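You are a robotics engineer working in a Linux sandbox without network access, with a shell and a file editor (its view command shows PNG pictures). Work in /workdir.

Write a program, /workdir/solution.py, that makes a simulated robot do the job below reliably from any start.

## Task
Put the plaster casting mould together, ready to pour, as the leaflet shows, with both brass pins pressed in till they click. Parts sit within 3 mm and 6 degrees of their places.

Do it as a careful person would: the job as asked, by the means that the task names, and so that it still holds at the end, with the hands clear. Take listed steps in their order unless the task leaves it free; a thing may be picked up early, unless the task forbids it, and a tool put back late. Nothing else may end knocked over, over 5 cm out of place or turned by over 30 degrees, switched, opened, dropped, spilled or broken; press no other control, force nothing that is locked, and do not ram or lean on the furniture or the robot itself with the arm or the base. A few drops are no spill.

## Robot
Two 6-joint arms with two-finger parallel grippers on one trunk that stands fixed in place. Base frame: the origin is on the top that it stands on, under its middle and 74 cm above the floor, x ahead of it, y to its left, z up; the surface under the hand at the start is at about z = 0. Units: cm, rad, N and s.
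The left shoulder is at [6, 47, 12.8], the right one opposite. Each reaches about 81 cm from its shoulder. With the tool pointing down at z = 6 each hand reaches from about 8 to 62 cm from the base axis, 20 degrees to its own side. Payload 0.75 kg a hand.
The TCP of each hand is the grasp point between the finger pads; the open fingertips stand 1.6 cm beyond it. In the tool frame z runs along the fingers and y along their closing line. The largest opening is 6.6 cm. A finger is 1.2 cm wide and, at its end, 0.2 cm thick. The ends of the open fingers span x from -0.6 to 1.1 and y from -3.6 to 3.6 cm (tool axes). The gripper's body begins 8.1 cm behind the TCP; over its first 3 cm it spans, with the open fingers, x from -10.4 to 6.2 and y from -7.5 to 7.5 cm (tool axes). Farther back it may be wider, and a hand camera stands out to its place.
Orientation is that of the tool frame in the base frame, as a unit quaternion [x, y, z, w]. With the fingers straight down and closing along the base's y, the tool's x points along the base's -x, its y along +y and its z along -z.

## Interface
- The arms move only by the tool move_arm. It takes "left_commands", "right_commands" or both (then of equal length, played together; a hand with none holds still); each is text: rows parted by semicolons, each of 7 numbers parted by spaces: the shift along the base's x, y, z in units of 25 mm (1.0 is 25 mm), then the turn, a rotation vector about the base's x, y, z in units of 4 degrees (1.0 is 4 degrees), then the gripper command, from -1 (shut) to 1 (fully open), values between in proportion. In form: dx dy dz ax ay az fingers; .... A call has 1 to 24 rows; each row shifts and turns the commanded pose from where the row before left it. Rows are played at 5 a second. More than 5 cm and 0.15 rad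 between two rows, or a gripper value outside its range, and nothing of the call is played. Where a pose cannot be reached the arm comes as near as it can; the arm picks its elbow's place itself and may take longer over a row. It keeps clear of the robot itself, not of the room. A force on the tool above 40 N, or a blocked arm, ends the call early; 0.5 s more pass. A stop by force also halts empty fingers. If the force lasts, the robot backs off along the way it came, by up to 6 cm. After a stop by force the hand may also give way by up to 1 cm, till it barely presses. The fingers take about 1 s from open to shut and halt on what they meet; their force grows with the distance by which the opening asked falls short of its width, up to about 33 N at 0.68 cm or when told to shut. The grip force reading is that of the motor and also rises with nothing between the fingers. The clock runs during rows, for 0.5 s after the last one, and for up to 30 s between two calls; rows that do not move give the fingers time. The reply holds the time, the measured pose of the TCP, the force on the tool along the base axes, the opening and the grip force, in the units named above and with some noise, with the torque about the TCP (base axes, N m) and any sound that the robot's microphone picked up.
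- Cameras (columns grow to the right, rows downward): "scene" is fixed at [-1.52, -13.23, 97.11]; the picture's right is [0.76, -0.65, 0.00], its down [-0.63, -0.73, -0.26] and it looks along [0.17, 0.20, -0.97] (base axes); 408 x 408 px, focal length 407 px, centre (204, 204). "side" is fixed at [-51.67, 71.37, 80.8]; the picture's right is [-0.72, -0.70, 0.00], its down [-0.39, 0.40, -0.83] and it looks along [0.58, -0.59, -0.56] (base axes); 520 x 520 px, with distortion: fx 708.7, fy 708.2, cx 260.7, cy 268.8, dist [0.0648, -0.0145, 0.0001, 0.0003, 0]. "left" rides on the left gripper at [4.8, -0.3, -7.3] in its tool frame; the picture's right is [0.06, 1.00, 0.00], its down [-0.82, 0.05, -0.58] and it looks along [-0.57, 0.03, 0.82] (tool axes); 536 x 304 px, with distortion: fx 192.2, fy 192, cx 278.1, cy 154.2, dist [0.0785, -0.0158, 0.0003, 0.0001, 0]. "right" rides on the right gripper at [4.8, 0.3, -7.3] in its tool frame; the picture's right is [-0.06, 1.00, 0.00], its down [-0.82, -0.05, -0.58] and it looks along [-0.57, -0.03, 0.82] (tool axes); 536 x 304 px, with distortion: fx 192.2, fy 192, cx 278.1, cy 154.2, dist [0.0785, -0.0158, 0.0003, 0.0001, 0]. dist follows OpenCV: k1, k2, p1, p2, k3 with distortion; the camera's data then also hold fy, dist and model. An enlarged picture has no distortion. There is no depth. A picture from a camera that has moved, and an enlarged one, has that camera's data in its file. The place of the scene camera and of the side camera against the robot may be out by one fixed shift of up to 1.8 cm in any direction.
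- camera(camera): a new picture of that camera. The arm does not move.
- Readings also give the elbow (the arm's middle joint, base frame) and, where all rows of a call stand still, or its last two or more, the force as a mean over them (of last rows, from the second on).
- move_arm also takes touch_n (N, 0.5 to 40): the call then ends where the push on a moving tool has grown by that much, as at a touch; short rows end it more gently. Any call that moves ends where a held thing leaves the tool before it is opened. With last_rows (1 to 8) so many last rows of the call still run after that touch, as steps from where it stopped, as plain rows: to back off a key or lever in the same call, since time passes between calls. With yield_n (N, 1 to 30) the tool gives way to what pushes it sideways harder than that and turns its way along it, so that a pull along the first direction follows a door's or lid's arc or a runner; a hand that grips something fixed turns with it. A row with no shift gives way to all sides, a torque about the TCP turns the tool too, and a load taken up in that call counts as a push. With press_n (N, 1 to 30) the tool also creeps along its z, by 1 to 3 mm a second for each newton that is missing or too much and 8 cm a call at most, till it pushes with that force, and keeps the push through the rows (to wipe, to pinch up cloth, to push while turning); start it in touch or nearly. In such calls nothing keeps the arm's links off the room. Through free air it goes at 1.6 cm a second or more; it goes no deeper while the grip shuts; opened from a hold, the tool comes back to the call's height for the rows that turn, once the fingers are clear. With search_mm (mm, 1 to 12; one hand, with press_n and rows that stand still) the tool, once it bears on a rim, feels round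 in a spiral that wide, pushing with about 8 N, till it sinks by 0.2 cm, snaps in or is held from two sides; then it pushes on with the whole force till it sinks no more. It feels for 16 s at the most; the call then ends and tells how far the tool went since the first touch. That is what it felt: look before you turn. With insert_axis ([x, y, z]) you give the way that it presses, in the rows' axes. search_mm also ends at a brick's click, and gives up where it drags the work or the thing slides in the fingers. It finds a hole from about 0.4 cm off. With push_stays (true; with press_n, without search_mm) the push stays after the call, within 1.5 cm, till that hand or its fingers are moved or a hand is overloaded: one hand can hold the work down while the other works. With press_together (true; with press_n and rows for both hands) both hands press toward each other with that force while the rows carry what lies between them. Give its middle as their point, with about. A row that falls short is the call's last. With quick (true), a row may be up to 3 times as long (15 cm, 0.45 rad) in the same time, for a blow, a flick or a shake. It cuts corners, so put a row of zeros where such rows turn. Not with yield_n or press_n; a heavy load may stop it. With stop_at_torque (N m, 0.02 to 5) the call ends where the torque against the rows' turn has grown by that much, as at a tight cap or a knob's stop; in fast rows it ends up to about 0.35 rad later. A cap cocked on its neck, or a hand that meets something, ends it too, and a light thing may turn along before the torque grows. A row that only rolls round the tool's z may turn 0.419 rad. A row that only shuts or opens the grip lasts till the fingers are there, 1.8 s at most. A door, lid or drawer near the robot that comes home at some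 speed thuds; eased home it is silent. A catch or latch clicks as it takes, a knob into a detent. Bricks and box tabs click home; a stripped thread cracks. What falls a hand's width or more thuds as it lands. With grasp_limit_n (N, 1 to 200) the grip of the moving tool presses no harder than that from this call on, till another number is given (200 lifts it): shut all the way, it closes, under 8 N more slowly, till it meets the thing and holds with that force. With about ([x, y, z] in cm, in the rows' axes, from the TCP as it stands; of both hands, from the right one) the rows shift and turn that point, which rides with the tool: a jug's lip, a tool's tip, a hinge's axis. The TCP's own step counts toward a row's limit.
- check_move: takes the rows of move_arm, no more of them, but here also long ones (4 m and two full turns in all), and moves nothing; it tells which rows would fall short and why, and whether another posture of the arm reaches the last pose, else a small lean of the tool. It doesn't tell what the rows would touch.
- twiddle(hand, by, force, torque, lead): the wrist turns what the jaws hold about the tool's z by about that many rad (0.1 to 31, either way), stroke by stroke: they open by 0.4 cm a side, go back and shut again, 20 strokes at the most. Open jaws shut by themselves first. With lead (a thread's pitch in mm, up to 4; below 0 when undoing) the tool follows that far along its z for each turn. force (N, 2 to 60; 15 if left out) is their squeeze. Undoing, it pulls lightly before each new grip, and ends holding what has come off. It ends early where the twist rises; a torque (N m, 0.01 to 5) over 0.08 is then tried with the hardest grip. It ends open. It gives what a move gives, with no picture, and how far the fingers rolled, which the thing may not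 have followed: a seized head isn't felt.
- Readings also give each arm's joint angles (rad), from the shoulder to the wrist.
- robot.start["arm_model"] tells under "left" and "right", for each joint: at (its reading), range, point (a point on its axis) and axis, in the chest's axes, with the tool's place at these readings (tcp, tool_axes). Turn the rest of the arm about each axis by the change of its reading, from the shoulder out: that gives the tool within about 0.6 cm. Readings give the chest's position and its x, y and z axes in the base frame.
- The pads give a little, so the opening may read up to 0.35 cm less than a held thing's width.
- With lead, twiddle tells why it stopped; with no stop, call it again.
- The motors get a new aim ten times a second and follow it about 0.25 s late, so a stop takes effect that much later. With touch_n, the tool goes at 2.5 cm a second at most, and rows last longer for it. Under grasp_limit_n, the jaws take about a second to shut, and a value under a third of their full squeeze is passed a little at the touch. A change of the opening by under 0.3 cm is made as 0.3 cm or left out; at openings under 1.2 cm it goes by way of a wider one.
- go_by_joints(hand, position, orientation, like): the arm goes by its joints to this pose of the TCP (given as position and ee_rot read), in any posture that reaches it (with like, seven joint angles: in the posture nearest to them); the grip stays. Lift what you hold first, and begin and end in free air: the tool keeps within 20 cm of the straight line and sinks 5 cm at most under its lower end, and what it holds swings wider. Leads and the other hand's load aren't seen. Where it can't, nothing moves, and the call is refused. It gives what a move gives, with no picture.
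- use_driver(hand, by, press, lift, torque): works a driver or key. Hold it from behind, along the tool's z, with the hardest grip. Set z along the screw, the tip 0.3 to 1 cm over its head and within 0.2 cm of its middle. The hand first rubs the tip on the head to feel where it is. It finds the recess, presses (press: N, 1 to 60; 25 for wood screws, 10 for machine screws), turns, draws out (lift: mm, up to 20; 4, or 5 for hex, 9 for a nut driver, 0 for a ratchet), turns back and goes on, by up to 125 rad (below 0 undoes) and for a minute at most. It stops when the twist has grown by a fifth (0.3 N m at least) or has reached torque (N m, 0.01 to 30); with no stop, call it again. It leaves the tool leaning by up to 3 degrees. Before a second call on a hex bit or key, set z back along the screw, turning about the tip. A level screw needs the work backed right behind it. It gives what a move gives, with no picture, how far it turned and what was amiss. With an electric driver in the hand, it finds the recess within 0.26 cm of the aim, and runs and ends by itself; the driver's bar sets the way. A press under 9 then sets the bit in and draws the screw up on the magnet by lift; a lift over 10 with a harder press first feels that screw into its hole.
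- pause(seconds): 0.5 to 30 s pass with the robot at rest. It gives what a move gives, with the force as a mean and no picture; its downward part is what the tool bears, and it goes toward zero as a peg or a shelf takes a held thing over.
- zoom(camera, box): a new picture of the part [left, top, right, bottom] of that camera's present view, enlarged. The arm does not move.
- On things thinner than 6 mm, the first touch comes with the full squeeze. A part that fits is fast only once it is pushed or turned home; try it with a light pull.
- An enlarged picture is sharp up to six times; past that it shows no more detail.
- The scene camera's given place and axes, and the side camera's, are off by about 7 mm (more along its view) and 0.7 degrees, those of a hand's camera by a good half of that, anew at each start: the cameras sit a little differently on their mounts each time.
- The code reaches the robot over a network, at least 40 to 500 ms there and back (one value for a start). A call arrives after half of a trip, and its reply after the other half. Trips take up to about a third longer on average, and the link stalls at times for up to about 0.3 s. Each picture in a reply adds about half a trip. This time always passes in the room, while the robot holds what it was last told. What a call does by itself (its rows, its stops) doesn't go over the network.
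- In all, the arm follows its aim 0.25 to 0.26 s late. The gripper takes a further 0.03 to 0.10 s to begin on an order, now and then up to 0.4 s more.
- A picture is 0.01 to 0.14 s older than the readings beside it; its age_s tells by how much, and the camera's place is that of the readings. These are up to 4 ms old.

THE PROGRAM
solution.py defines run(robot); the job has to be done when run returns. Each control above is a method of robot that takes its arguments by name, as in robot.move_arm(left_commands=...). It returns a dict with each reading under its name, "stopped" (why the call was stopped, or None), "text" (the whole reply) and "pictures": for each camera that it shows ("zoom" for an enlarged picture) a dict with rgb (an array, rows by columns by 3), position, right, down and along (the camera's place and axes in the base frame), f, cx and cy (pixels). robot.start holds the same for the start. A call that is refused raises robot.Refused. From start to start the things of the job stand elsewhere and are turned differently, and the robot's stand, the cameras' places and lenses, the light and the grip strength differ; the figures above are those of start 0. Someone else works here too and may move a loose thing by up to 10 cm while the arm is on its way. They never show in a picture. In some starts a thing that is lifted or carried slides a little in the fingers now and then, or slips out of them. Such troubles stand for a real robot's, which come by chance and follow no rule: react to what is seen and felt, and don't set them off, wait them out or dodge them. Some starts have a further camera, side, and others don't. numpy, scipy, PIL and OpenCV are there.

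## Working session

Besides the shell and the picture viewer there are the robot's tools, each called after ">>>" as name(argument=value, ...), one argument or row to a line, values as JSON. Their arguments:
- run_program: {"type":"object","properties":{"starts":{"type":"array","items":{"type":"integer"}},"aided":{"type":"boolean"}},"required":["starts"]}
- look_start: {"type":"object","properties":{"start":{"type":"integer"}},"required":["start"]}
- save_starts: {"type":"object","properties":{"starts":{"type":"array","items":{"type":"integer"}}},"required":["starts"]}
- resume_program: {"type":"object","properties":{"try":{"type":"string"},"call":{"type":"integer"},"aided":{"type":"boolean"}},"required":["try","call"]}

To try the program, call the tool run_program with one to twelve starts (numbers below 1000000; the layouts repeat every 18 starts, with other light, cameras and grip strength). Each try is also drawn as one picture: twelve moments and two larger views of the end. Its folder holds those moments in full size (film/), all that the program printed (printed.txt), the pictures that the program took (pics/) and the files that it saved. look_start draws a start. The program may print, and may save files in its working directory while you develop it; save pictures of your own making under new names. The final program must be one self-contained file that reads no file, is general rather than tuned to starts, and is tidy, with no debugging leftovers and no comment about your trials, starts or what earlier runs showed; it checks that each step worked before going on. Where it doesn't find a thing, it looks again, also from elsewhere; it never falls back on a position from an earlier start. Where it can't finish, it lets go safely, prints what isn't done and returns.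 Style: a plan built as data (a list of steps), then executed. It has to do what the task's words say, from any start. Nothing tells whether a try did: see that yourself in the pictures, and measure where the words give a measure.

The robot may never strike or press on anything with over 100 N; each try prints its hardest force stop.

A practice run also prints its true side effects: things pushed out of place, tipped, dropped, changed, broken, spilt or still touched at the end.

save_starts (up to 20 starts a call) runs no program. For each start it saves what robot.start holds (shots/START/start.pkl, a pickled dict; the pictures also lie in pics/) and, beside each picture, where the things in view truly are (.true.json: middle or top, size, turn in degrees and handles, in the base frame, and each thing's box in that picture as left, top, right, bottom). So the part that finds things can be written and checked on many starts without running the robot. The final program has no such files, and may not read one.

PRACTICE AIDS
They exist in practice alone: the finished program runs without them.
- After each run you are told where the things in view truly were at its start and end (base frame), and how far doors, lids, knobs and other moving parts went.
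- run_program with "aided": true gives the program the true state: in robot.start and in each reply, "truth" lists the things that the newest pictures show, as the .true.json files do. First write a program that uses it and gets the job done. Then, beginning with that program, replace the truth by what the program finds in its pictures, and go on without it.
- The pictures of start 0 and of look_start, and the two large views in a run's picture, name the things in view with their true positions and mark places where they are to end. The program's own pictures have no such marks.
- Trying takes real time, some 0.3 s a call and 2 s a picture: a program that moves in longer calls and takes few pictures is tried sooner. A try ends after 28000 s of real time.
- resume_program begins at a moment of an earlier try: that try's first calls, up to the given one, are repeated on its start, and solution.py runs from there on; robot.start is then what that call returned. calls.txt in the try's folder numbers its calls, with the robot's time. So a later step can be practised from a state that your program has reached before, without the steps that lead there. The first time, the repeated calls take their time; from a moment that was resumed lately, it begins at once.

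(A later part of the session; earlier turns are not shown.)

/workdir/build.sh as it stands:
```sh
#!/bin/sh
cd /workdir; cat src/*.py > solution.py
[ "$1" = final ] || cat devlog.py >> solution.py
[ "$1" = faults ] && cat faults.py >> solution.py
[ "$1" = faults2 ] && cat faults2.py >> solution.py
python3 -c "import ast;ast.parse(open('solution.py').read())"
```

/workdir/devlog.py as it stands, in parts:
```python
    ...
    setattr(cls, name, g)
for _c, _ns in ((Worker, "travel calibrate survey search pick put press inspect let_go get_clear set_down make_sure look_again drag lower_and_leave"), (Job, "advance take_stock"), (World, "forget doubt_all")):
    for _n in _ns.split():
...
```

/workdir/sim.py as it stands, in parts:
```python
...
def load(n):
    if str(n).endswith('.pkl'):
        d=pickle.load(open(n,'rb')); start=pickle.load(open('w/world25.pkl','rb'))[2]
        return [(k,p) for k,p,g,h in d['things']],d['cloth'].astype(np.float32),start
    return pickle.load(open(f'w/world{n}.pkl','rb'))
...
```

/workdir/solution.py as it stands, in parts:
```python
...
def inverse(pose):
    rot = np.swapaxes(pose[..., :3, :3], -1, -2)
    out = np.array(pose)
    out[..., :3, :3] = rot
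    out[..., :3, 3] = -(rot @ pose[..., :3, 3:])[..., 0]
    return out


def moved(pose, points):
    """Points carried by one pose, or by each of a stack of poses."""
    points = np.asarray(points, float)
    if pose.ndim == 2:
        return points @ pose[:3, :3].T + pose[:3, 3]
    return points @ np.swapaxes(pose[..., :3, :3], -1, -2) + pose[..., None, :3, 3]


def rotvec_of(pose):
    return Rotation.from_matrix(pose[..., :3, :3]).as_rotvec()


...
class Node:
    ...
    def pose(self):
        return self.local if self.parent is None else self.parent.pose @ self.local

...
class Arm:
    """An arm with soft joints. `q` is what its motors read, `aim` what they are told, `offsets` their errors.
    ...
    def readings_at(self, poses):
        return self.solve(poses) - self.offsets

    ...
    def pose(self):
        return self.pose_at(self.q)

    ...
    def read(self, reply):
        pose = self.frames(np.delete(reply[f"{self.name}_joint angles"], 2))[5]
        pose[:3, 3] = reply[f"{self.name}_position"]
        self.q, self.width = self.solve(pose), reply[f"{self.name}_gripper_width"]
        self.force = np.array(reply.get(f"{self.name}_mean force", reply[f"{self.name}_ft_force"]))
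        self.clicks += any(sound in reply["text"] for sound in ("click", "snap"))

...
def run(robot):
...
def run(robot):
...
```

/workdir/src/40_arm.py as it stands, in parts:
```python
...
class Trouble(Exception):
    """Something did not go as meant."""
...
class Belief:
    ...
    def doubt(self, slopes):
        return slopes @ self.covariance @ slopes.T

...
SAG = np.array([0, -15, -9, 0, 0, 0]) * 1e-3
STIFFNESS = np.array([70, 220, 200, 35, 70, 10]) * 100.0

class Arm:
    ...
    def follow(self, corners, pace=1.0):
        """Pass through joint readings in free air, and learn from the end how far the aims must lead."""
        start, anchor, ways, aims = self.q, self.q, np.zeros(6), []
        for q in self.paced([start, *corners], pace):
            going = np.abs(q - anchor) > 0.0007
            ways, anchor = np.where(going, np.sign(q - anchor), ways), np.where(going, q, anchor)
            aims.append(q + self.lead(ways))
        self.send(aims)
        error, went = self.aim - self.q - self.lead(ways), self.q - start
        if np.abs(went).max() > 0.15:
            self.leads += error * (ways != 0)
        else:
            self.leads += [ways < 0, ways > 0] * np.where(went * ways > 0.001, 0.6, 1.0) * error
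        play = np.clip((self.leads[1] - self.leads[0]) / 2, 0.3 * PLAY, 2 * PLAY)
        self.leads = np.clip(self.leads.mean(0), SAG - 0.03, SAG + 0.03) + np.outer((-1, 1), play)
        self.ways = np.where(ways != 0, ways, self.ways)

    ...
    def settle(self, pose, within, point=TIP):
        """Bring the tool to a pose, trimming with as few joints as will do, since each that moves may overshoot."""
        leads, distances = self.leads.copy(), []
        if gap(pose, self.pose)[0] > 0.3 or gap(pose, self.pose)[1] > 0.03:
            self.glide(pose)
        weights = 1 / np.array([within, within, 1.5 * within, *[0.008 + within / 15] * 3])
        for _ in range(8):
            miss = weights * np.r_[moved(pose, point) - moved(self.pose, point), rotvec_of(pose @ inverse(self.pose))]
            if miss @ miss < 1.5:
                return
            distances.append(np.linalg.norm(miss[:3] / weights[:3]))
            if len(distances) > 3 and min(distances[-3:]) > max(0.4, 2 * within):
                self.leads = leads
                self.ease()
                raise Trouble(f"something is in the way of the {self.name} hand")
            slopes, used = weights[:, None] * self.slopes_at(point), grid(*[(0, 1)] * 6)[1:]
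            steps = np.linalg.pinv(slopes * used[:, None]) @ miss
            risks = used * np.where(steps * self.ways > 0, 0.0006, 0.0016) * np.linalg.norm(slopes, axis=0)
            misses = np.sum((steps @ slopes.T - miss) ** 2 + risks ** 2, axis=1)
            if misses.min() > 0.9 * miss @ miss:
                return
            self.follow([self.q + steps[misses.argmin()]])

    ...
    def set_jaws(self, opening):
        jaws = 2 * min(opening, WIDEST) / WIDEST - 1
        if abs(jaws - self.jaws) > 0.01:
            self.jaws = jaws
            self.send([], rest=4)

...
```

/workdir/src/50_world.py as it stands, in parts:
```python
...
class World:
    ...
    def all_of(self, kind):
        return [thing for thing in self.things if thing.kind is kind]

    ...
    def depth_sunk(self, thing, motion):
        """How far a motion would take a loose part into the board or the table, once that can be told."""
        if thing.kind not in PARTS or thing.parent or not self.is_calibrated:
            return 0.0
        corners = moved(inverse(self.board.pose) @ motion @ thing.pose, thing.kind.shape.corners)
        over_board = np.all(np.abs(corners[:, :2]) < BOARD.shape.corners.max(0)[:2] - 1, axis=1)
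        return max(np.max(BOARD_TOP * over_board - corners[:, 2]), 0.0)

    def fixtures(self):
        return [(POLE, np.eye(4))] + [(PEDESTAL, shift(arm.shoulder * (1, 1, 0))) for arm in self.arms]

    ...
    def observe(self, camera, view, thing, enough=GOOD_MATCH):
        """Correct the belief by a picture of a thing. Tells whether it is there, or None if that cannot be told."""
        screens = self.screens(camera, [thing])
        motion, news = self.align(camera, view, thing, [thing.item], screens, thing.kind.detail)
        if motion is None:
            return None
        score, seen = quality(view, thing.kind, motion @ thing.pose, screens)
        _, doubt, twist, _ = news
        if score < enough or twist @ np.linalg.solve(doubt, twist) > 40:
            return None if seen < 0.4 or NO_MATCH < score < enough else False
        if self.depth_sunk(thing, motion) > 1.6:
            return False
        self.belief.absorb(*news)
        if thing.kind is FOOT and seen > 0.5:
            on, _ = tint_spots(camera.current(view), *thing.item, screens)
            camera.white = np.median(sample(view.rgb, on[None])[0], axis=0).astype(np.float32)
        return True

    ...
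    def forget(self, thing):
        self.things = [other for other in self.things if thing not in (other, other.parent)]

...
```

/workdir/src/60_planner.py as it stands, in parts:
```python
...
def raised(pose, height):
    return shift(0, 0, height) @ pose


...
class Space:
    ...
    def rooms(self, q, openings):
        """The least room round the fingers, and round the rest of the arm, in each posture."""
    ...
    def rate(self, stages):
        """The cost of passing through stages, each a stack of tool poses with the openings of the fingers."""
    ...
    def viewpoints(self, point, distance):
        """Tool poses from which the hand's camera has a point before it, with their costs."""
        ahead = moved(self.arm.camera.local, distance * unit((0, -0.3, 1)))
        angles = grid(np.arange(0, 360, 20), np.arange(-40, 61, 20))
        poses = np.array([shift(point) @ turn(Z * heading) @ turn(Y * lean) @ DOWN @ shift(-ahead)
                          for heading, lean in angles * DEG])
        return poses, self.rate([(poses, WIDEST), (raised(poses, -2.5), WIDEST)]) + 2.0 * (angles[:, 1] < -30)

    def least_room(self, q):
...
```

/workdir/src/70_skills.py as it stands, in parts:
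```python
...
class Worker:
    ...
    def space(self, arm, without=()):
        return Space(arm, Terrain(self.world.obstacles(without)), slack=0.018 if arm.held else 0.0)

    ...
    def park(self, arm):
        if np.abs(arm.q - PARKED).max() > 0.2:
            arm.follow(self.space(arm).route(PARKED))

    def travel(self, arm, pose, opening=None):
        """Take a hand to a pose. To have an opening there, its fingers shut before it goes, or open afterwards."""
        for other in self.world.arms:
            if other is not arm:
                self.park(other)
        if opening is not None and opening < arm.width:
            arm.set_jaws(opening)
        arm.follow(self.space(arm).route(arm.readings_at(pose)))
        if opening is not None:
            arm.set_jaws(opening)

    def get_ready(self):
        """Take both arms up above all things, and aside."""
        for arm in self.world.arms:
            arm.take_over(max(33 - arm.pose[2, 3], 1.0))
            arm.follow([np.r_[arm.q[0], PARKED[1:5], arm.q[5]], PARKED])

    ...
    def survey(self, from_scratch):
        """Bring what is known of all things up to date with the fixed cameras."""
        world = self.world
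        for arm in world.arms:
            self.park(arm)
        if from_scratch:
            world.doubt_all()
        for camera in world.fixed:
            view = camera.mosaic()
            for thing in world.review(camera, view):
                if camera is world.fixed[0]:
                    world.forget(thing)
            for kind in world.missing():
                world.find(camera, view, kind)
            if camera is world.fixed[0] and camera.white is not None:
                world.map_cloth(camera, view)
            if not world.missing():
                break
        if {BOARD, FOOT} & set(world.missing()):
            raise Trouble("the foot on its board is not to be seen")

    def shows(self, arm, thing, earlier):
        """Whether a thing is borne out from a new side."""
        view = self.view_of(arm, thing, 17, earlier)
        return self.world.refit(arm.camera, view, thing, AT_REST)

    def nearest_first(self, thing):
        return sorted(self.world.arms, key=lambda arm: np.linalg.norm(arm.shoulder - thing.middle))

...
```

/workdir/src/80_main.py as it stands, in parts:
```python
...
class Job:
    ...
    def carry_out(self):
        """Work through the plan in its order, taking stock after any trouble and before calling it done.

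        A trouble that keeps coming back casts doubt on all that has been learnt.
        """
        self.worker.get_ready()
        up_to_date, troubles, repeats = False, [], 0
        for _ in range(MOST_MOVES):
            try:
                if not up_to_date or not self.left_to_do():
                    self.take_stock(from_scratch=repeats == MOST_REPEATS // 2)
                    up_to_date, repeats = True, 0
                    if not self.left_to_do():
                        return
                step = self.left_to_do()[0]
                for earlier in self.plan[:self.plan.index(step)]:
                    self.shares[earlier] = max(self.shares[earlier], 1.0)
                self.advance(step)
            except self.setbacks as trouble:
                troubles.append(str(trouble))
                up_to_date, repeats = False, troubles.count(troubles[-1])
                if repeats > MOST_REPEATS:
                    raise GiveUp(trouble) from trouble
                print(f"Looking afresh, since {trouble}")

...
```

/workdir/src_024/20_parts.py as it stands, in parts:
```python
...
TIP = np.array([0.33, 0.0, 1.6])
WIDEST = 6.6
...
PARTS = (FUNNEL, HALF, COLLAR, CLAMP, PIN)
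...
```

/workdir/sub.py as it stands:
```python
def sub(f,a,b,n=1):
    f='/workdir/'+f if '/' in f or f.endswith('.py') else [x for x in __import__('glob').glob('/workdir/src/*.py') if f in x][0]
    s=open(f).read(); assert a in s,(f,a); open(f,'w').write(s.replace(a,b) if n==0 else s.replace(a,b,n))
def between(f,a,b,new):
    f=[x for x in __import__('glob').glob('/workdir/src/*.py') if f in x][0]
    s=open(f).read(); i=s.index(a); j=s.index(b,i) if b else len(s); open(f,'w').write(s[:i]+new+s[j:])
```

```bash
cd /workdir; cp solution.py w/sol025.py; cat faults2.py; cat > rp.py <<'E'
"""python3 rp.py w/sol025.py 025_start230 from to : replay, printing settle's steps"""
import sys,glob,pickle,os,cv2,numpy as np,tempfile
src=open(sys.argv[1]).read(); rec=pickle.load(open(f'/workdir/runs/{sys.argv[2]}/rec.pkl','rb')); A,B=int(sys.argv[3]),int(sys.argv[4])
os.chdir(tempfile.mkdtemp()); exec(compile(src,'sol','exec'))
np.set_printoptions(precision=3,suppress=True,linewidth=220)
_overlay=lambda *a:None
class End(BaseException): pass
class Refused(Exception): pass
class R:
    def __init__(s,rec): s.rec,s.n,s.Refused=rec,0,Refused; s.start=s.get(0)
    def get(s,i):
        r=dict(s.rec[i][2]); r['pictures']={c:{**p,'rgb':cv2.imdecode(p['rgb'],1)} for c,p in r['pictures'].items()}; return r
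    def __getattr__(s,name):
        def call(**k):
            s.n+=1
            if s.n>min(B,len(s.rec)-1) or s.rec[s.n][0]!=name: print('end',s.n,name); os._exit(0)
            return s.get(s.n)
        return call
robot=R(rec); F,S=Arm.follow,Arm.settle
def f(self,c,*a,**k):
    q=self.q; F(self,c,*a,**k)
    if robot.n>=A: print(robot.n,'want',1000*(c[-1]-q).round(3),'got',1000*(self.q-q).round(3),'aim-q',1000*(self.aim-self.q).round(3),'leads',(1000*self.leads.T[1:3]).round().tolist(),flush=True)
def s(self,pose,within,point=TIP):
    if robot.n>=A: print('settle',pose[:3,3],within,'miss',moved(pose,point)-moved(self.pose,point),rotvec_of(pose@inverse(self.pose)),'q',self.readings_at(pose),flush=True)
    S(self,pose,within,point)
Arm.follow,Arm.settle=f,s
run(robot)
E
(OMP_NUM_THREADS=1 python3 rp.py w/sol025.py 025_start230 659 721 > w/rp230.txt 2>&1 &) ; (OMP_NUM_THREADS=1 python3 rp.py w/sol025.py 025_start222 811 896 > w/rp222.txt 2>&1 &); sleep 5; cat src/20_parts.py
```

```text
# ================================================================== practice faults 2 (not in the final program)
_adv0, _rg0 = Job.advance, Space.rate_grasps
def _rg(self, kind, grasps, poses, rise=LIFT):
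    r = _rg0(self, kind, grasps, poses, rise); b = _S.get('blocked')
    if b and kind is b[0] and poses.ndim == 2 and np.linalg.norm((moved(poses, kind.shape.centre) - b[1])[:2]) < 1.5: return r + np.inf
    return r
def _adv(self, step):
    if 'dice' not in _S:
        _S['dice'] = d = np.random.default_rng(int(1000 * abs(_REC[0][2]["left_position"][0]) + 100 * abs(_REC[0][2]["right_position"][1])))
        _S['doubt'] = str(d.choice(["second pin", "first half", "second half", "first clamp", "second clamp", "collar", "funnel"])); _S['left'] = 4
        _S['drag'] = {"second pin", "second clamp"}; print("faults", _S['doubt'])
    d, w = _S['dice'], self.world
    if step.name == _S['doubt'] and _S['left']:
        _S['left'] -= 1
        if not _S['left']:
            _log("INJECT corrupt")
            for a in w.arms: a.offsets = a.offsets + d.normal(0, 0.006, 6)
            for c in w.fixed: c.local = shift(d.normal(0, 0.6, 3)) @ c.local
        raise Trouble("injected")
    _S['blocked'] = None
    if step.name in _S['drag'] and not self.fitted(step):
        _S['drag'].discard(step.name); t = [t for t in w.loose_parts() if t.kind is step.kind]
        if len(t) == 1 and t[0].top[2] - t[0].bottom < 3.5: _S['blocked'] = (step.kind, t[0].middle); _log("INJECT block", _short(t[0]))
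    return _adv0(self, step)
Job.advance, Space.rate_grasps = _adv, _rg


# ------------------------------------------------------------------ the gripper

TIP = np.array([0.33, 0.0, 1.6])
WIDEST = 6.6
BLADE = np.vstack([box((-0.17, 0.83), (0, 0.1), (1.6,)), box((-1.84, 1.91), (0.43, 2.19), (-3.5,))])
KNUCKLE = np.vstack([BLADE[4:], box((-2.9, 3.0), (0.5, 2.65), (-4.5, -5.6)), box((-2.2, 2.2), (0.5, 2.6), (-7,))])
SIDES = (1, -1)
FINGERS = [Shape([BLADE * (1, side, 1), KNUCKLE * (1, side, 1)]) for side in SIDES]
BLADES = [Shape([BLADE * (1, side, 1)], step=0.2,
                hollow=lambda p: (p[:, 2] < -2.6) | ((p[:, 0] > 0.9) & (np.abs(p[:, 1]) < 0.4))) for side in SIDES]
PALM = Shape([box((-2.4, 2.4), (-7.5, 7.5), (-9.8, -7)), box((-3.5, 2.5), (-3.3, 3.3), (-23, -9.8)),
              box((-11.7, -3.5), (-2.6, 2.6), (-13.8, -9.2)), box((2.4, 6.3), (-1.3, 1.3), (-9, -7))], step=3)
LINK = Shape([box((-3, 3), (-3.8, 3.8), (-3, 32))], step=3)


def finger_points():
    """Points over the skin of one finger, at an opening of zero."""
    rows = []
    for k, share in enumerate(np.linspace(0, 1, 13)):
        low_in, low_out, high_in, high_out = BLADE[:4] + share * (BLADE[4:] - BLADE[:4])
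        rows += [low_in, low_out, high_in, high_out] + [(low_out + high_out) / 2, (low_in + high_in) / 2] * (k % 3 == 0)
    return np.vstack([rows, grid((-2.9, 0, 3.0), (0.5, 2.65), (-4.5, -5.6))])


FINGER_POINTS = finger_points()
TIP_LEEWAY = np.tile(np.clip(0.2 * (FINGER_POINTS[:, 2:] - 0.6), 0, 0.2) * Z, (2, 1))
PALM_BALLS = np.array([(x, y, -8.4, 1.6) for x in (-1.1, 1.1) for y in (-6.2, -3.1, 0, 3.1, 6.2)] + [
    (5.1, 0, -8, 1.4), (-9.2, -0.8, -11.4, 2.6), (-9.2, 0.8, -11.4, 2.6), (-5.3, 0, -12, 2.4),
    (0, 0, -12, 3.2), (0, 0, -16, 3.4), (0, 0, -20, 4.2)])


# ------------------------------------------------------------------ the things of the job

@dataclass
class Grasp:
    """The tool's pose in the part's frame, the width between the pads, and how much worse than the best it is."""
    pose: np.ndarray
    width: float
    cost: float

    @property
    def opening(self):
        return min(self.width + (1.2 if self.width > 4 else 0.9), WIDEST)


@dataclass(eq=False)
class Kind:
    name: str
    shape: Shape
    detail: float               # pixels to the centimetre that a search needs
    rests: list                 # the ways it lies: its own direction that points down, and the headings that differ
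    tint: tuple = None          # ranges of log(red / green) and log(green² / red / blue), against the foot's white
    tinted: Shape = None        # what has that tint, if not all of it
    twins: tuple = (np.eye(4),)
    lookalikes: tuple = ()      # turns that leave its outline nearly the same, unless it is seen from one direction
    telling: tuple = (0, 1, 0)  # that direction
    is_round: bool = False
    grasps: list = field(default_factory=list)
    feel_down: float = 0.0      # how much deeper than a grasp says the fingertips feel for the table
    steady: int = 1             # how many of the ways it lies are fit for setting it down

    def __post_init__(self):
        self.tinted, self.tint_weight = self.tinted or self.shape, 1.0 if self.tint else 0.0

    @property
    def tilt(self):
        """How far from level it may be found: only the parts to be picked up lie about anyhow."""
        return 0.1 if self.grasps else 0.012


def pinches(spot, closing, width, leans, depth, cost=0.0, ahead=-Z):
    """Grasps that shut on a spot, the fingers pointing along `ahead` turned about the closing line."""
    grasps = []
    for lean, side in itertools.product(leans, SIDES):
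        along = turn(closing * lean * DEG)[:3, :3] @ ahead
        rot = np.c_[np.cross(side * closing, along), side * closing, along]
        beyond = depth(lean * DEG) if callable(depth) else depth
        grasps.append(Grasp(frame(rot, spot + beyond * along - rot @ TIP), width, cost + min(abs(lean) / 90, 1) ** 2))
    return grasps


def pin_depth(lean):
    """How far the fingertips can pass the axis of a lying pin and stay clear of the table."""
    return (0.48 - 0.5 * np.cos(lean)) / max(np.sin(lean), 0.2) if lean > 0.3 else 0.2


def half_shape():
    cavity = np.array([(1.8, 0), (2.5, 1.6), (2.6, 3.0), (2.0, 4.8), (1.1, 6.2), (1.1, 10.2)])
    arc = dict(sides=16, arc=(-np.pi / 2, np.pi / 2))
    body = prism([(0, -4), (2.6, -4), (4, -2.6), (4, 2.6), (2.6, 4), (0, 4)], (0, 6.2))
    neck = box((0, 2.6), (-2.6, 2.6), (6.2, 9.55))
    spigot = lathe([(1.7, 9.55), (1.7, 10.2)], **arc)
    lug = box((4, 7), (-1.6, 1.6), (0, 1.6))
    flange = np.vstack([box((0, 1.1), (4, 6.15), (0, 4.6)), box((0, 0.9), (4, 6.15), (5,))])
    lines = [(np.insert(cavity * (side, 1), 0, 0, axis=1), -X) for side in SIDES]
    lines += [(ring(1.1, 10.2, **arc), Z), (ring(0.7, 1.6, (PIN_SPACING, 0), sides=16), Z)]
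    return Shape([body, neck, spigot, lug, flange, flange * (1, -1, 1)], lines, step=0.35,
                 hollow=lambda p: np.hypot(p[:, 0], p[:, 1]) < np.interp(p[:, 2], *cavity.T[::-1]) - 0.01)


PIN_SPACING, FOOT_TOP, BOARD_TOP = 5.4, 2.8, 1.2
HALF_TURN = turn(Z * np.pi)
ALL_ROUND, HALF_ROUND, NO_HEADING = 2 * np.pi, np.pi, 0.0
SPIN = 15 * DEG                 # the step by which a round part is tried about its axis
HOLDERS = [box((-9, 1), (7.9, 11.1), (BOARD_TOP, 2.6)), box((6.3, 10.7), (6.3, 10.7), (BOARD_TOP, 3.8))]

FOOT = Kind("foot", Shape([box((-7.8, 7.8), (-6.6, 6.6), (0, FOOT_TOP))],
                          [(ring(0.64, FOOT_TOP, (side * PIN_SPACING, 0), sides=16), Z) for side in SIDES]
                          + [(ring(1.72, FOOT_TOP), Z)], step=0.4),
            3.0, [(-Z, HALF_ROUND)])

BOARD = Kind("board", Shape([box((-34, 34), (-13, 13), (0, BOARD_TOP)), *HOLDERS],
                            [(ring(0.66, 2.6, (x, 9.5), sides=12), Z) for x in (-7, -1)]
                            + [(ring(1.08, 3.8, (8.5, 8.5), sides=12), Z)], step=0.8),
             2.0, [(-Z, ALL_ROUND)], tint=((0.24, 0.55), (0.0, 0.25)), tinted=Shape(HOLDERS, step=5))

PAGE = shift(0, -9.65, 0.45) @ turn(X * 59.75 * DEG)
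PRINT = [[(x, 0.6, 0), (x, 26.7, 0)] for x in (-6.72, 6.72)] + [
    [(9.4, 0.95, 0), (17.5, 0.95, 0), (17.5, 7.7, 0), (9.4, 7.7, 0), (9.4, 0.95, 0)]]
LEAFLET = Kind("leaflet", Shape([moved(PAGE, box((-21, 21), (-0.1, 29.9), (-0.1, 0)))],
                                [(moved(PAGE, line), PAGE[:3, 2]) for line in PRINT], step=1.2),
               2.5, [(-Z, ALL_ROUND)], tint=((-0.03, 0.04), (-0.06, 0.05)))

PIN = Kind("pin", Shape([lathe([(0.45, 0), (0.6, 0.15), (0.6, 3.85), (0.45, 4)], sides=24)], step=0.15),
           8.0, [(X, HALF_ROUND), (-Z, NO_HEADING)], tint=((0.05, 0.55), (0.36, 1.2)),
           twins=(np.eye(4), turn(Y * np.pi, 2 * Z)), is_round=True, feel_down=0.25,
           grasps=pinches(2.9 * Z, Y, 1.2, (0, 10, 47, 54, 61, 70), pin_depth)
           + pinches(2.9 * Z, Y, 1.2, (20, 30, 39, 80), pin_depth, 2.0)
           + pinches(2 * Z, Y, 1.2, (60, 90), pin_depth, 1.0)
           + [grasp for side in SIDES
              for grasp in pinches(2 * Z + side * Y / 4, Z, 4.0, (0, 7.5), 0.15, 1.0, ahead=-X)])

HALF = Kind("half", half_shape(), 4.0,
            [(-Z, ALL_ROUND), (-X, ALL_ROUND), ((0.87, 0, 0.48), ALL_ROUND), ((0.6, 0.78, 0.15), ALL_ROUND),
             ((0.6, -0.78, 0.15), ALL_ROUND)],
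            grasps=pinches(np.array([1.6, 0, 7.8]), Y, 5.2, range(-80, 81, 10), 0.7)
            + [grasp for side in SIDES for grasp in pinches(np.array([1.3, side * 1.85, 8.2]), X, 2.6,
                                                            side * np.array([0, -20, -40, -60, -90]), 0.6, 5.5)])

CLAMP = Kind("clamp", Shape([box((-1.55, 1.55), (-0.9, 0.9), (3.25, 4))]
                            + [box((side * 1.55, side * 1.2), (-0.9, 0.9), (0, 3.25)) for side in SIDES], step=0.2),
             7.0, [(-Z, HALF_ROUND), (X, ALL_ROUND), (Y, ALL_ROUND), (Z, HALF_ROUND)],
             tint=((-0.55, -0.12), (-0.35, 0.05)), twins=(np.eye(4), HALF_TURN), steady=3,
             lookalikes=tuple(turn(Y * angle * DEG, 2 * Z) for angle in (90, 180, 270)),
             grasps=pinches(3.1 * Z, X, 3.1, (0, 15, 23, 30, 45, 60, 75, 90, -23, -45), 0.4)
             + pinches(np.array([0, 0.25, 3.4]), X, 3.1, (0, 19, 22, 25, 28, 32), 0.15, 0.7)
             + pinches(3.6 * Z, Y, 1.8, (0, 15, 30), 0.6, 0.5)
             + pinches(2 * Z, X, 3.1, (105, 120, 135, 150, 180), 0.4)
             + pinches(np.array([1.1, 0, 3.5]), Y, 1.8, range(45, 151, 15), 0.35, 0.5)
             + pinches(np.array([1.2, 0, 2]), Z, 4.0, range(-135, 136, 15), 0.45, 2.0, ahead=-X))

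COLLAR = Kind("collar", Shape([lathe([(2.7, 0), (2.7, 3.2)])], [(ring(1.1, 3.2), Z), (ring(1.8, 0), -Z)]),
              5.0, [(-Z, NO_HEADING), (X, ALL_ROUND), (Z, NO_HEADING)], is_round=True, steady=2,
              lookalikes=(turn(X * np.pi, 1.6 * Z),), telling=(0, 0.5, 0.87),
              grasps=pinches(1.7 * Z, Y, 5.4, (0, 15, 30, 45, 53, 60, 66, 72, 78), 0.7)
              + pinches(1.6 * Z, Y, 5.4, (90, 105, 120, 128, 135, 150), 0.7, 1.0))

FUNNEL = Kind("funnel", Shape([lathe([(0.9, 0), (0.9, 1.8)], sides=24), lathe([(1.4, 1.8), (2.72, 3.4), (2.75, 4.75)])],
                              [(ring(0.8, 2.2), Z)], mouth=(2.5, 4.75), step=0.2),
              5.0, [(-Z, NO_HEADING), ((0.88, 0, -0.47), ALL_ROUND), (X, ALL_ROUND), (Z, NO_HEADING)],
              tint=((0.55, 3.0), (-3.0, -0.25)), is_round=True, steady=2,
              grasps=pinches(4.0 * Z, Y, 5.45, (0, 15, 30, 45, 60), 0.6)
              + pinches(4.0 * Z, Y, 5.45, (75, 90, 120, 135), 0.5, 2.0))

SEATS = {PIN: [(-7, 9.5, 1.4, 0.9), (-1, 9.5, 1.4, 0.9)], FUNNEL: [(8.5, 8.5, 1.8, 1.3)]}
PARTS = (FUNNEL, HALF, COLLAR, CLAMP, PIN)
WANTED = {FOOT: 1, BOARD: 1, LEAFLET: 1, FUNNEL: 1, HALF: 2, COLLAR: 1, CLAMP: 2, PIN: 2}
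```

```bash
cd /workdir; cp -r src src_025; cat > e1.py <<'E'
from sub import *
sub('60_','''        return poses, self.rate([(poses, WIDEST), (raised(poses, -2.5), WIDEST)]) + 2.0 * (angles[:, 1] < -30)
''','''        stages = [(raised(poses, up), opening) for up in (0, -2.5) for opening in (WIDEST, WIDEST / 3)]
        return poses, self.rate(stages) + 2.0 * (angles[:, 1] < -30)
''')
sub('70_','''        if opening is not None and opening < arm.width:
            arm.set_jaws(opening)
        arm.follow''','''        if opening is not None and opening < arm.width:
            self.narrow(arm, opening)
        arm.follow''')
sub('70_','''    def get_ready(self):''','''    def narrow(self, arm, opening):
        """Bring empty fingers closer together, at a place where nothing is between them."""
        if self.space(arm).rooms(np.tile(arm.q, (6, 1)), np.linspace(opening, arm.width, 6))[0].min() < 0.3:
            self.park(arm)
        arm.set_jaws(opening)
        if arm.width > opening + 0.6:
            arm.set_jaws(WIDEST)
            raise Trouble(f"something is between the fingers of the {arm.name} hand")

    def get_ready(self):''')
sub('70_','''                if camera is world.fixed[0]:
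                    world.forget(thing)
''','''                if camera is world.fixed[0] and not (thing.goal and self.is_still_there(thing)):
                    world.forget(thing)
''')
sub('70_','''    def nearest_first(self, thing):''','''    def is_still_there(self, thing):
        """Ask a hand about a thing of which the camera overhead is in doubt."""
        arm = self.nearest_first(thing)[0]
        verdict = self.shows(arm, thing, thing.outlooks)
        self.park(arm)
        return verdict is not False

    def nearest_first(self, thing):''')
sub('50_','''    def fixtures(self):''','''    def is_double(self, thing, motion):
        """Whether a motion would take a loose thing to where another of its kind is."""
        return thing.parent is None and any(
            np.linalg.norm(moved(motion, thing.middle) - other.middle) < thing.kind.shape.radius / 3
            for other in self.all_of(thing.kind) if other is not thing)

    def fixtures(self):''')
sub('50_','''        if self.depth_sunk(thing, motion) > 1.6:''','''        if self.depth_sunk(thing, motion) > 1.6 or self.is_double(thing, motion):''')
E
python3 e1.py; python3 -c "
from dev import *
for k in PARTS: print(k.name,k.shape.radius)
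"; cat w/rp230.txt w/rp222.txt; grep -h " jaws " runs/02[45]*/log.txt | awk '{d=$6-$4; if ($4>0.5 || d<0.6) print int(d*10+100.5)-100}' | sort -n | uniq -c; grep -h -A1 "> travel.* 0.00" runs/02[45]*/log.txt | grep jaws | awk '{print $6}' | sort -n | tail -3
```

```text
funnel 3.633610839904571
half 8.722528303192831
collar 3.13847117600656
clamp 2.685609800399157
pin 2.0500001045975584
    109 -2
     25 -1
   1302 0
     77 1
     34 2
      1 11
0.0
0.0
0.0
```

```bash
cd /workdir; cat > e1.py <<'E'
from sub import *
sub('80_','''                troubles.append(str(trouble))
''','''                troubles.append([word for word in str(trouble).split() if word.isalpha()])
''')
E
python3 e1.py; sleep 420; cat w/rp230.txt w/rp222.txt
```

```text
faults funnel
Looking afresh, since the right arm was stopped: stopped in row 7 (right hand): the held thing left the tool; the commanded pose is now the measured one
Looking afresh, since the pin is not where it was thought to be
Looking afresh, since no way was found to bring the second pin
Looking afresh, since no way was found to bring the second pin
660 want [  177.  1065. -2007.  -912.   686.  1033.] got [  179.  1051. -1956.  -915.   664.  1021.] aim-q [  7.  16. -78.  -4.  18.  35.] leads [[1.0, 16.0], [-46.0, -32.0]]
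settle [ 60.921 -10.087  15.967] 0.25 miss [-0.023  0.233  0.97 ] [ 0.033 -0.011  0.028] q [ 0.34   1.     0.525  1.034  1.306 -1.354]
664 want [ -6.  25. -59.  30.  35.  -6.] got [-10.  23. -27.  29.  34.  -9.] aim-q [ -1.  17. -77.   3.  18.  26.] leads [[1.0, 17.0], [-53.0, -25.0]]
665 want [  4.   0. -28.   3.   0.   0.] got [  5.   4. -10.  -1.   3.   3.] aim-q [  5.  13. -72.   6.  15.  24.] leads [[1.0, 17.0], [-53.0, -25.0]]
666 want [  0.   0. -30.  -4.   0.   7.] got [ 1. -1. -5. -9. -9.  4.] aim-q [  4.  14. -78.   2.  24.  39.] leads [[1.0, 17.0], [-53.0, -25.0]]
667 want [  0.   0. -24.   3.   7.   4.] got [ 0.  1. -2.  2.  1.  4.] aim-q [  4.  13. -75.   5.  24.  36.] leads [[1.0, 17.0], [-53.0, -25.0]]
Looking afresh, since something is in the way of the right hand
670 want [  0.   8. -83. -16.  39.  66.] got [ -3.  -0. -24. -19.  31.  55.] aim-q [   4.   25. -104.   -1.   26.   46.] leads [[1.0, 25.0], [-53.0, -25.0]]
672 want [-127. -344.  593. -897.  498. 1516.] got [-128. -318.  589. -902.  508. 1544.] aim-q [ -4. -25. -21.   2.  12.   8.] leads [[-25.0, -1.0], [-49.0, -21.0]]
settle [ 47.622 -35.855   6.619] 0.2 miss [ 0.195  0.176 -1.28 ] [ 0.025 -0.03   0.023] q [0.212 0.679 1.17  0.108 1.773 0.218]
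673 want [  1.  -4.  41.   3. -68. -35.] got [ -0.  -6.  40.   5. -73. -38.] aim-q [  9. -23. -21.   6.  11.  -0.] leads [[-24.0, -1.0], [-49.0, -21.0]]
685 want [ -4.  16. -90.  -0.  75.   5.] got [  -5.   15. -108.    2.   77.    2.] aim-q [ -3.  -0. -31.   4.  10.  11.] leads [[-24.0, -1.0], [-38.0, -21.0]]
686 want [  -6.   41. -164.    2.  124.    9.] got [  -4.   38. -168.   -0.  123.    8.] aim-q [ -6.   2. -35.   8.  12.  11.] leads [[-21.0, 2.0], [-35.0, -18.0]]
687 want [-656. -747.  296. -110.   10. -675.] got [-663. -756.  291. -107.   17. -677.] aim-q [  2. -12. -13.   2.   5.   2.] leads [[-12.0, 11.0], [-30.0, -13.0]]
695 want [ 729.  308.  404.   -9. -709.  749.] got [ 739.  317.  400.   -8. -701.  758.] aim-q [ 4.  2. -9.  1. -5.  4.] leads [[-22.0, 2.0], [-26.0, -9.0]]
settle [ 47.305 -35.551   7.514] 0.15 miss [ 0.123 -0.436 -2.266] [ 0.001 -0.031  0.001] q [ 0.275  0.315  1.665 -0.013  1.139  0.301]
697 want [  -7.    7.   70.   -8. -107.   -5.] got [ -11.    9.   72.  -12. -114.   -8.] aim-q [ -4.  -0. -11.   5.   1.  -5.] leads [[-22.0, 1.0], [-26.0, -10.0]]
698 want [ 0. -3.  0. 12.  4. -4.] got [ 0. -7.  2. 10.  0. -0.] aim-q [ -5. -18. -13.   7.   2. -10.] leads [[-19.0, 1.0], [-26.0, -10.0]]
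settle [ 47.227 -35.543   6.346] 0.09 miss [-0.069  0.04  -1.235] [-0.008 -0.013  0.002] q [ 0.278  0.319  1.701 -0.02   1.081  0.308]
700 want [  7.   9.  32. -13. -51.  10.] got [  7.   7.  39. -12. -61.  12.] aim-q [  4.   2. -17.   2.   7.   2.] leads [[-19.0, 1.0], [-26.0, -14.0]]
707 want [ -0. -54. -63.   0. 117.  -1.] got [  1. -50. -65.   1. 120.  -5.] aim-q [  1. -24. -24.   2.   0.  -5.] leads [[-22.0, 1.0], [-25.0, -14.0]]
710 want [   17.   725.  -858.  1597.   118. -2090.] got [   18.   716.  -823.  1600.   110. -2113.] aim-q [  3.  11. -49.   3.   9.  17.] leads [[-13.0, 11.0], [-44.0, -34.0]]
settle [ 60.886 -10.379  15.551] 0.25 miss [-0.073 -0.138  0.511] [0.008 0.01  0.02 ] q [ 0.293  1.018  0.789  1.577  1.298 -1.771]
714 want [ -5.  15. -41.  -6.  26.  36.] got [-10.  23. -37. -10.  30.  35.] aim-q [ -2.   3. -49.   4.   6.  27.] leads [[-13.0, 6.0], [-46.0, -32.0]]
715 want [  5.   0. -20.   0.   2.  10.] got [  2.   1. -19.  -1.   4.  22.] aim-q [  5.   2. -48.   4.   6.  16.] leads [[-13.0, 6.0], [-46.0, -32.0]]
settle [ 60.736 -10.378  13.801] 0.12 miss [-0.149  0.148 -1.598] [ 0.002 -0.015 -0.005] q [ 0.294  1.035  0.814  1.59   1.298 -1.816]
716 want [  4.   9.  39.  17.  -8. -65.] got [  2.  20.  22.  12.  -1. -54.] aim-q [  6.  -6. -14.   8.   1.   6.] leads [[-13.0, -1.0], [-46.0, -21.0]]
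717 want [  2. -12.  18.   5.  -6. -11.] got [ 0. -2. 14.  3. -2. -9.] aim-q [  7. -23. -18.   8.  -1.   8.] leads [[-19.0, -1.0], [-46.0, -19.0]]
718 want [ 2. -9.  0.  0. -3.  0.] got [ 1.  1.  0. -0. -2.  1.] aim-q [  7. -28. -19.   8.  -1.   8.] leads [[-28.0, -1.0], [-46.0, -19.0]]
719 want [ 0. -9.  0.  1. -2. -2.] got [ 0. -2. -0. -0. -1.  1.] aim-q [  7. -35. -19.   9.   0.   6.] leads [[-32.0, -1.0], [-46.0, -19.0]]
faults second pin
Looking afresh, since injected
Looking afresh, since injected
Looking afresh, since injected
Looking afresh, since injected
Looking afresh, since no way was found to bring the second pin
812 want [ 472.  156. -529.   68. -333.  476.] got [ 475.  137. -475.   76. -339.  443.] aim-q [  5.  12. -82.   1.   5.  47.] leads [[-18.0, 12.0], [-48.0, -30.0]]
settle [61.362 -9.692 15.568] 0.25 miss [0.326 0.15  0.589] [-0.001 -0.001 -0.022] q [ 0.311  0.996  0.687  1.331  1.264 -1.615]
816 want [  3. -12.   3.  -3. -23.  15.] got [  1.  -7.  28.  -1. -22.  10.] aim-q [  7. -23. -55.  -7.   5.  38.] leads [[-21.0, 12.0], [-41.0, -37.0]]
817 want [  2.  -5. -25.  -2.   0.   5.] got [ 3. -9.  3. -1. -5.  0.] aim-q [  6. -17. -69.  -8.  10.  39.] leads [[-19.0, 12.0], [-53.0, -25.0]]
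818 want [  0.   0. -20.   0.   0.   0.] got [ 0.  1. -8. -4.  7.  7.] aim-q [  6. -19. -65.  -3.   3.  29.] leads [[-19.0, 12.0], [-53.0, -25.0]]
819 want [  0.   0. -17.   0.  -5.   0.] got [ 0. -1.  1. -0. -5. -2.] aim-q [  6. -17. -71.  -3.   5.  31.] leads [[-19.0, 12.0], [-53.0, -25.0]]
Looking afresh, since something is in the way of the right hand
822 want [ -0. -24. -87. -36.  29. 113.] got [ -1. -24. -49. -31.  25. 100.] aim-q [  2. -18. -85. -10.  13.  47.] leads [[-18.0, 12.0], [-53.0, -25.0]]
824 want [ -100.  -477.   693. -1240.   284.  1711.] got [ -103.  -469.   689. -1248.   282.  1739.] aim-q [  8. -26. -22.   2.  14.   7.] leads [[-26.0, 4.0], [-50.0, -22.0]]
settle [ 47.918 -36.687   6.574] 0.2 miss [-0.163  0.271 -1.929] [ 0.016 -0.001  0.029] q [0.212 0.512 1.404 0.059 1.506 0.186]
825 want [  3.  16.  40.   8. -59. -32.] got [  3.  20.  42.  12. -69. -35.] aim-q [  9.   0. -23.   4.  18.  -2.] leads [[-26.0, 2.0], [-50.0, -22.0]]
826 want [ 0. -5.  0. -3.  9.  3.] got [ 0. -6.  3. -5.  1.  2.] aim-q [  8. -24. -26.   4.  22.   8.] leads [[-25.0, 2.0], [-50.0, -22.0]]
837 want [ -2.  -8. -55.  -1.  63.   1.] got [  0. -11. -60.   0.  63.   0.] aim-q [ -1. -22. -44.   2.  22.   9.] leads [[-23.0, 2.0], [-46.0, -22.0]]
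838 want [ -3.  -4. -94.  -1.  98.   2.] got [ -3.  -7. -92.   0.  93.   3.] aim-q [ -1. -19. -49.   1.  26.   8.] leads [[-21.0, 2.0], [-48.0, -22.0]]
839 want [-662. -513.  -80.  -56.  339. -636.] got [-665. -523.  -86.  -56.  345. -641.] aim-q [  2. -11. -41.   1.  16.   2.] leads [[-11.0, 11.0], [-41.0, -16.0]]
847 want [ 692.  307.  409.    5. -683.  674.] got [ 692.  321.  417.    9. -684.  677.] aim-q [ 12.  -2. -24.   1.  11.  10.] leads [[-25.0, -2.0], [-49.0, -24.0]]
settle [ 47.549 -36.621   7.546] 0.15 miss [ 0.106 -0.003 -1.71 ] [-0.001 -0.05   0.006] q [ 0.245  0.303  1.683 -0.006  1.149  0.227]
849 want [   6.   -8.   73.  -14. -113.    5.] got [   9.  -14.   74.  -18. -121.    8.] aim-q [  9. -19. -24.  -0.  18.   7.] leads [[-22.0, -2.0], [-49.0, -24.0]]
850 want [ 0.  6.  0. -3.  7.  3.] got [ 3.  1. -2. -7. 10.  6.] aim-q [  6.   2. -22.   3.  14.   5.] leads [[-22.0, 2.0], [-49.0, -24.0]]
851 want [-6.  6.  0. 10.  0. -9.] got [-2.  9.  1.  7.  2. -8.] aim-q [ -2.  -0. -25.   5.  13.  -2.] leads [[-22.0, 1.0], [-49.0, -24.0]]
852 want [-4. -3.  0.  3. -4. -1.] got [-1. -2.  0.  2. -0.  1.] aim-q [ -4. -23. -25.   5.  11.  -4.] leads [[-22.0, 1.0], [-49.0, -24.0]]
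settle [ 47.655 -36.62    6.326] 0.09 miss [ 0.195 -0.088 -1.189] [ 0.002  0.006 -0.001] q [ 0.243  0.329  1.688 -0.003  1.129  0.224]
854 want [ -5.  24.   6.   4. -25.  -5.] got [ -9.  25.   1.   7. -26. -11.] aim-q [  1.   1. -19.   1.  13.   2.] leads [[-22.0, 1.0], [-48.0, -20.0]]
855 want [ 0.  0.  5.  6.  0. -2.] got [-0.  1.  7.  0. -6. -0.] aim-q [  1.  -0. -22.   8.  19.  -2.] leads [[-22.0, 1.0], [-48.0, -21.0]]
856 want [ 0. -2.  0.  6.  4. -2.] got [ 0. -0.  1.  9.  7. -3.] aim-q [  1. -24. -23.   4.  13.  -2.] leads [[-24.0, 1.0], [-48.0, -21.0]]
857 want [ 0. -3.  0. -3. -4.  0.] got [-1. -1. -1. -0. -3. -1.] aim-q [  1. -26. -22.  -2.  11.  -1.] leads [[-26.0, 1.0], [-48.0, -21.0]]
868 want [  0. -54. -62.  -0. 116.   1.] got [  0. -55. -77.  -0. 119.   0.] aim-q [  4. -25. -34.   1.  11.   7.] leads [[-26.0, 1.0], [-40.0, -21.0]]
871 want [   58.   768.  -877.  1650.   106. -2053.] got [   61.   765.  -870.  1654.   118. -2076.] aim-q [  6.   4. -46.   1.  -0.  21.] leads [[-22.0, 4.0], [-46.0, -28.0]]
settle [61.38  -9.893 15.226] 0.25 miss [ 0.159 -0.132 -0.126] [ 0.004  0.019 -0.015] q [ 0.296  1.052  0.78   1.675  1.314 -1.861]
875 want [  0. -12.  31.  12. -17.  -3.] got [  1.  -6.  47.  12. -16.  -9.] aim-q [  6. -29. -44.   2.  -2.  27.] leads [[-26.0, 4.0], [-43.0, -35.0]]
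876 want [ -2.   0. -27.   0.   6.  12.] got [ -7.   3. -23.  -2.   7.  24.] aim-q [  0. -30. -48.   3.  -1.  18.] leads [[-26.0, 4.0], [-45.0, -33.0]]
877 want [  5.   0. -11.   0.   0.  -8.] got [ 2. -2.  1. -0.  2. -6.] aim-q [  9. -25. -57.   2.  -3.  21.] leads [[-26.0, 4.0], [-51.0, -27.0]]
878 want [ 3.  0. -8.  2. -3. -5.] got [ 3.  2. -5.  4.  1. -8.] aim-q [  8. -26. -54.  -1.  -5.  25.] leads [[-26.0, 4.0], [-52.0, -26.0]]
settle [61.23  -9.893 13.476] 0.12 miss [-0.056 -0.    -1.592] [-0.002 -0.002 -0.004] q [ 0.297  1.072  0.8    1.686  1.318 -1.903]
879 want [  1.  17.  19.  10.  -1. -40.] got [  1.  23.  22.   4.  -5. -34.] aim-q [  8.  -2. -30.   6.  -2.  17.] leads [[-26.0, 0.0], [-51.0, -27.0]]
880 want [  0.   0. -14.   3.   7.   0.] got [  0.   4. -17.  -0.  10.  -0.] aim-q [  8.  -6. -49.   6.  -3.  20.] leads [[-26.0, 0.0], [-49.0, -27.0]]
881 want [ 0.  0. -4.  4.  0.  0.] got [ 1. -1. -6.  6. -1. -4.] aim-q [  7.  -5. -47.   3.  -3.  24.] leads [[-26.0, 0.0], [-48.0, -27.0]]
882 want [  0. -13.  27.   0.  -9.  -5.] got [ -0. -11.  47.   2. -11.  -9.] aim-q [  7. -28. -47.   1.  -2.  23.] leads [[-27.0, 0.0], [-43.0, -35.0]]
883 want [  0.  -5. -14.   0.   0.   0.] got [ 1. -8. -1.  1. -2. -1.] aim-q [  7. -24. -57.   0.  -0.  24.] leads [[-26.0, 0.0], [-50.0, -28.0]]
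884 want [ 0.  0. -8.  0. -1. -2.] got [ 0.  0. -2. -0. -2.  1.] aim-q [  7. -25. -57.   0.  -1.  18.] leads [[-26.0, 0.0], [-52.0, -26.0]]
885 want [ 0.  0. -7.  0.  0. -1.] got [ 0. -2.  3. -0. -2. -3.] aim-q [  7. -22. -62.   1.   1.  20.] leads [[-26.0, 0.0], [-53.0, -25.0]]
886 want [ 0.  0. -6.  0.  0.  0.] got [ 0. -0. -2.  0. -1. -0.] aim-q [  6. -22. -58.   0.  -0.  20.] leads [[-26.0, 0.0], [-53.0, -25.0]]
887 want [ 0.  0. -5.  0.  2. -1.] got [ 0. -1.  1. -0. -0. -1.] aim-q [  6. -21. -59.   0.   1.  19.] leads [[-26.0, 0.0], [-53.0, -25.0]]
settle [61.094 -9.886 13.029] 0.08 miss [-0.106 -0.033 -0.325] [ 0.003 -0.002  0.014] q [ 0.297  1.074  0.809  1.685  1.321 -1.912]
889 want [ -2.  16. -19.  -3.  15.   2.] got [-2.  9. -7. -7. 13. -3.] aim-q [ -2.   8. -65.   2.   4.  30.] leads [[-26.0, 5.0], [-53.0, -25.0]]
settle [61.1   -9.888 13.04 ] 0.055 miss [0.085 0.003 0.01 ] [-0.002  0.002  0.002] q [ 0.297  1.073  0.805  1.676  1.32  -1.905]
891 want [  0.   6. -14.  -6.   0.  10.] got [-1.  3.  2. -3.  1.  8.] aim-q [ -1.   7. -69.  -3.   2.  33.] leads [[-26.0, 6.0], [-53.0, -25.0]]
892 want [  0.   5. -20.  -3.   2.   6.] got [-0.  3. -3. -2.  2.  1.] aim-q [ -1.   8. -70.  -4.   2.  36.] leads [[-26.0, 8.0], [-53.0, -25.0]]
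893 want [  0.   3. -17.   0.   0.   3.] got [0. 0. 0. 0. 0. 0.] aim-q [ -1.  10. -70.  -3.   2.  36.] leads [[-26.0, 10.0], [-53.0, -25.0]]
894 want [  0.   3. -17.   0.   0.   3.] got [ -0.  11. -19.  -2.   4.  16.] aim-q [ -1.   2. -51.  -1.  -2.  21.] leads [[-26.0, 5.0], [-52.0, -25.0]]
```

```bash
cd /workdir; pkill -f rp.py; cat > e1.py <<'E'
from sub import *
sub('40_','''STIFFNESS =''','''LEAD_RANGE = np.array([(-30, -45, -70, -35, -35, -55), (30, 15, 20, 35, 35, 55)]) * 1e-3
STIFFNESS =''')
sub('40_','np.clip(self.leads.mean(0), SAG - 0.03, SAG + 0.03)','np.clip(self.leads.mean(0), *LEAD_RANGE)')
sub('40_','if len(distances) > 3 and min(distances[-3:]) > max(0.4, 2 * within):','if len(distances) > 4 and min(distances[-4:]) > max(0.4, 2 * within):')
E
python3 e1.py; sed -i 's/make_sure look_again drag/make_sure look_again is_still_there drag/' devlog.py; sh build.sh; cat p2.sh; sh p2.sh sim.py brief seed=3 2>&1 | tail -25
```

```text
(OMP_NUM_THREADS=1 OPENBLAS_NUM_THREADS=1 python3 "$@" 25 12 13 17 18 19 > w/a.txt 2>&1 & OMP_NUM_THREADS=1 OPENBLAS_NUM_THREADS=1 python3 "$@" 22 24 27 28 29 34 > w/b.txt 2>&1; wait); cat w/a.txt w/b.txt
25 (7) s3 6s [something is between the fingers of the left hand] [something is between the fingers of the left hand] GIVEUP n=3 pin [46.01 -9.46  1.83] z[0.4  0.92 0.  ] x[ 0.  0. -1.]
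12 (12) s3 11s [something is between the fingers of the left hand] [something is between the fingers of the left hand] GIVEUP n=4 pin [ 28.35 -14.6    1.8 ] z[-0.66  0.75  0.01] x[-0.    0.01 -1.  ]
13 (13) s3 7s [something is between the fingers of the left hand] [something is between the fingers of the left hand] GIVEUP n=3 pin [ 14.96 -17.64   1.8 ] z[-0.77  0.63  0.  ] x[-0.  0. -1.]
17 (17) s3 7s [something is between the fingers of the left hand] [something is between the fingers of the left hand] GIVEUP n=3 pin [ 18.09 -18.88   1.8 ] z[-0.07  1.    0.  ] x[-0.  0. -1.]
18 (0) s3 6s [something is between the fingers of the left hand] [something is between the fingers of the left hand] GIVEUP n=3 pin [ 19.72 -15.02   1.8 ] z[0.91 0.4  0.01] x[ 0.01  0.   -1.  ]
19 (1) s3 12s pi:l80w1c8.6 [something is between the fingers of the left hand] [something is between the fingers of the left hand] GIVEUP n=3 pin [ 30.84 -18.53   1.84] z[0.92 0.39 0.08] x[ 0.08  0.03 -1.  ]
22 (4) s3 7s [something is between the fingers of the right hand] [something is between the fingers of the right hand] GIVEUP n=3 pin [7.39 0.54 1.8 ] z[-0.25  0.97 -0.  ] x[ 0. -0. -1.]
24 (6) s3 5s [something is between the fingers of the right hand] [something is between the fingers of the right hand] GIVEUP n=3 pin [ 35.4 -14.    0.6] z[0.58 0.82 0.  ] x[ 0.  0. -1.]
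27 (9) s3 10s [something is between the fingers of the right hand] [something is between the fingers of the right hand] GIVEUP n=4 pin [38.76 -5.47  0.6 ] z[0.05 1.   0.01] x[ 0.    0.01 -1.  ]
28 (10) s3 7s [something is between the fingers of the left hand] [something is between the fingers of the left hand] GIVEUP n=3 pin [ 31.96 -17.76   1.69] z[ 0.87  0.49 -0.01] x[-0.01 -0.01 -1.  ]
29 (11) s3 14s [something is between the fingers of the left hand] [something is between the fingers of the left hand] GIVEUP n=4 pin [  8.11 -11.14   1.79] z[-0.3   0.95 -0.  ] x[ 0. -0. -1.]
34 (16) s3 9s [something is between the fingers of the right hand] [something is between the fingers of the left hand] [something is between the fingers of the left hand] [something is between the fingers of the right hand] [something is between the fingers of the left hand] GIVEUP n=3 pin [ 21.71 -16.13   1.8 ] z[ 0.25  0.97 -0.  ] x[-0. -0. -1.]
```

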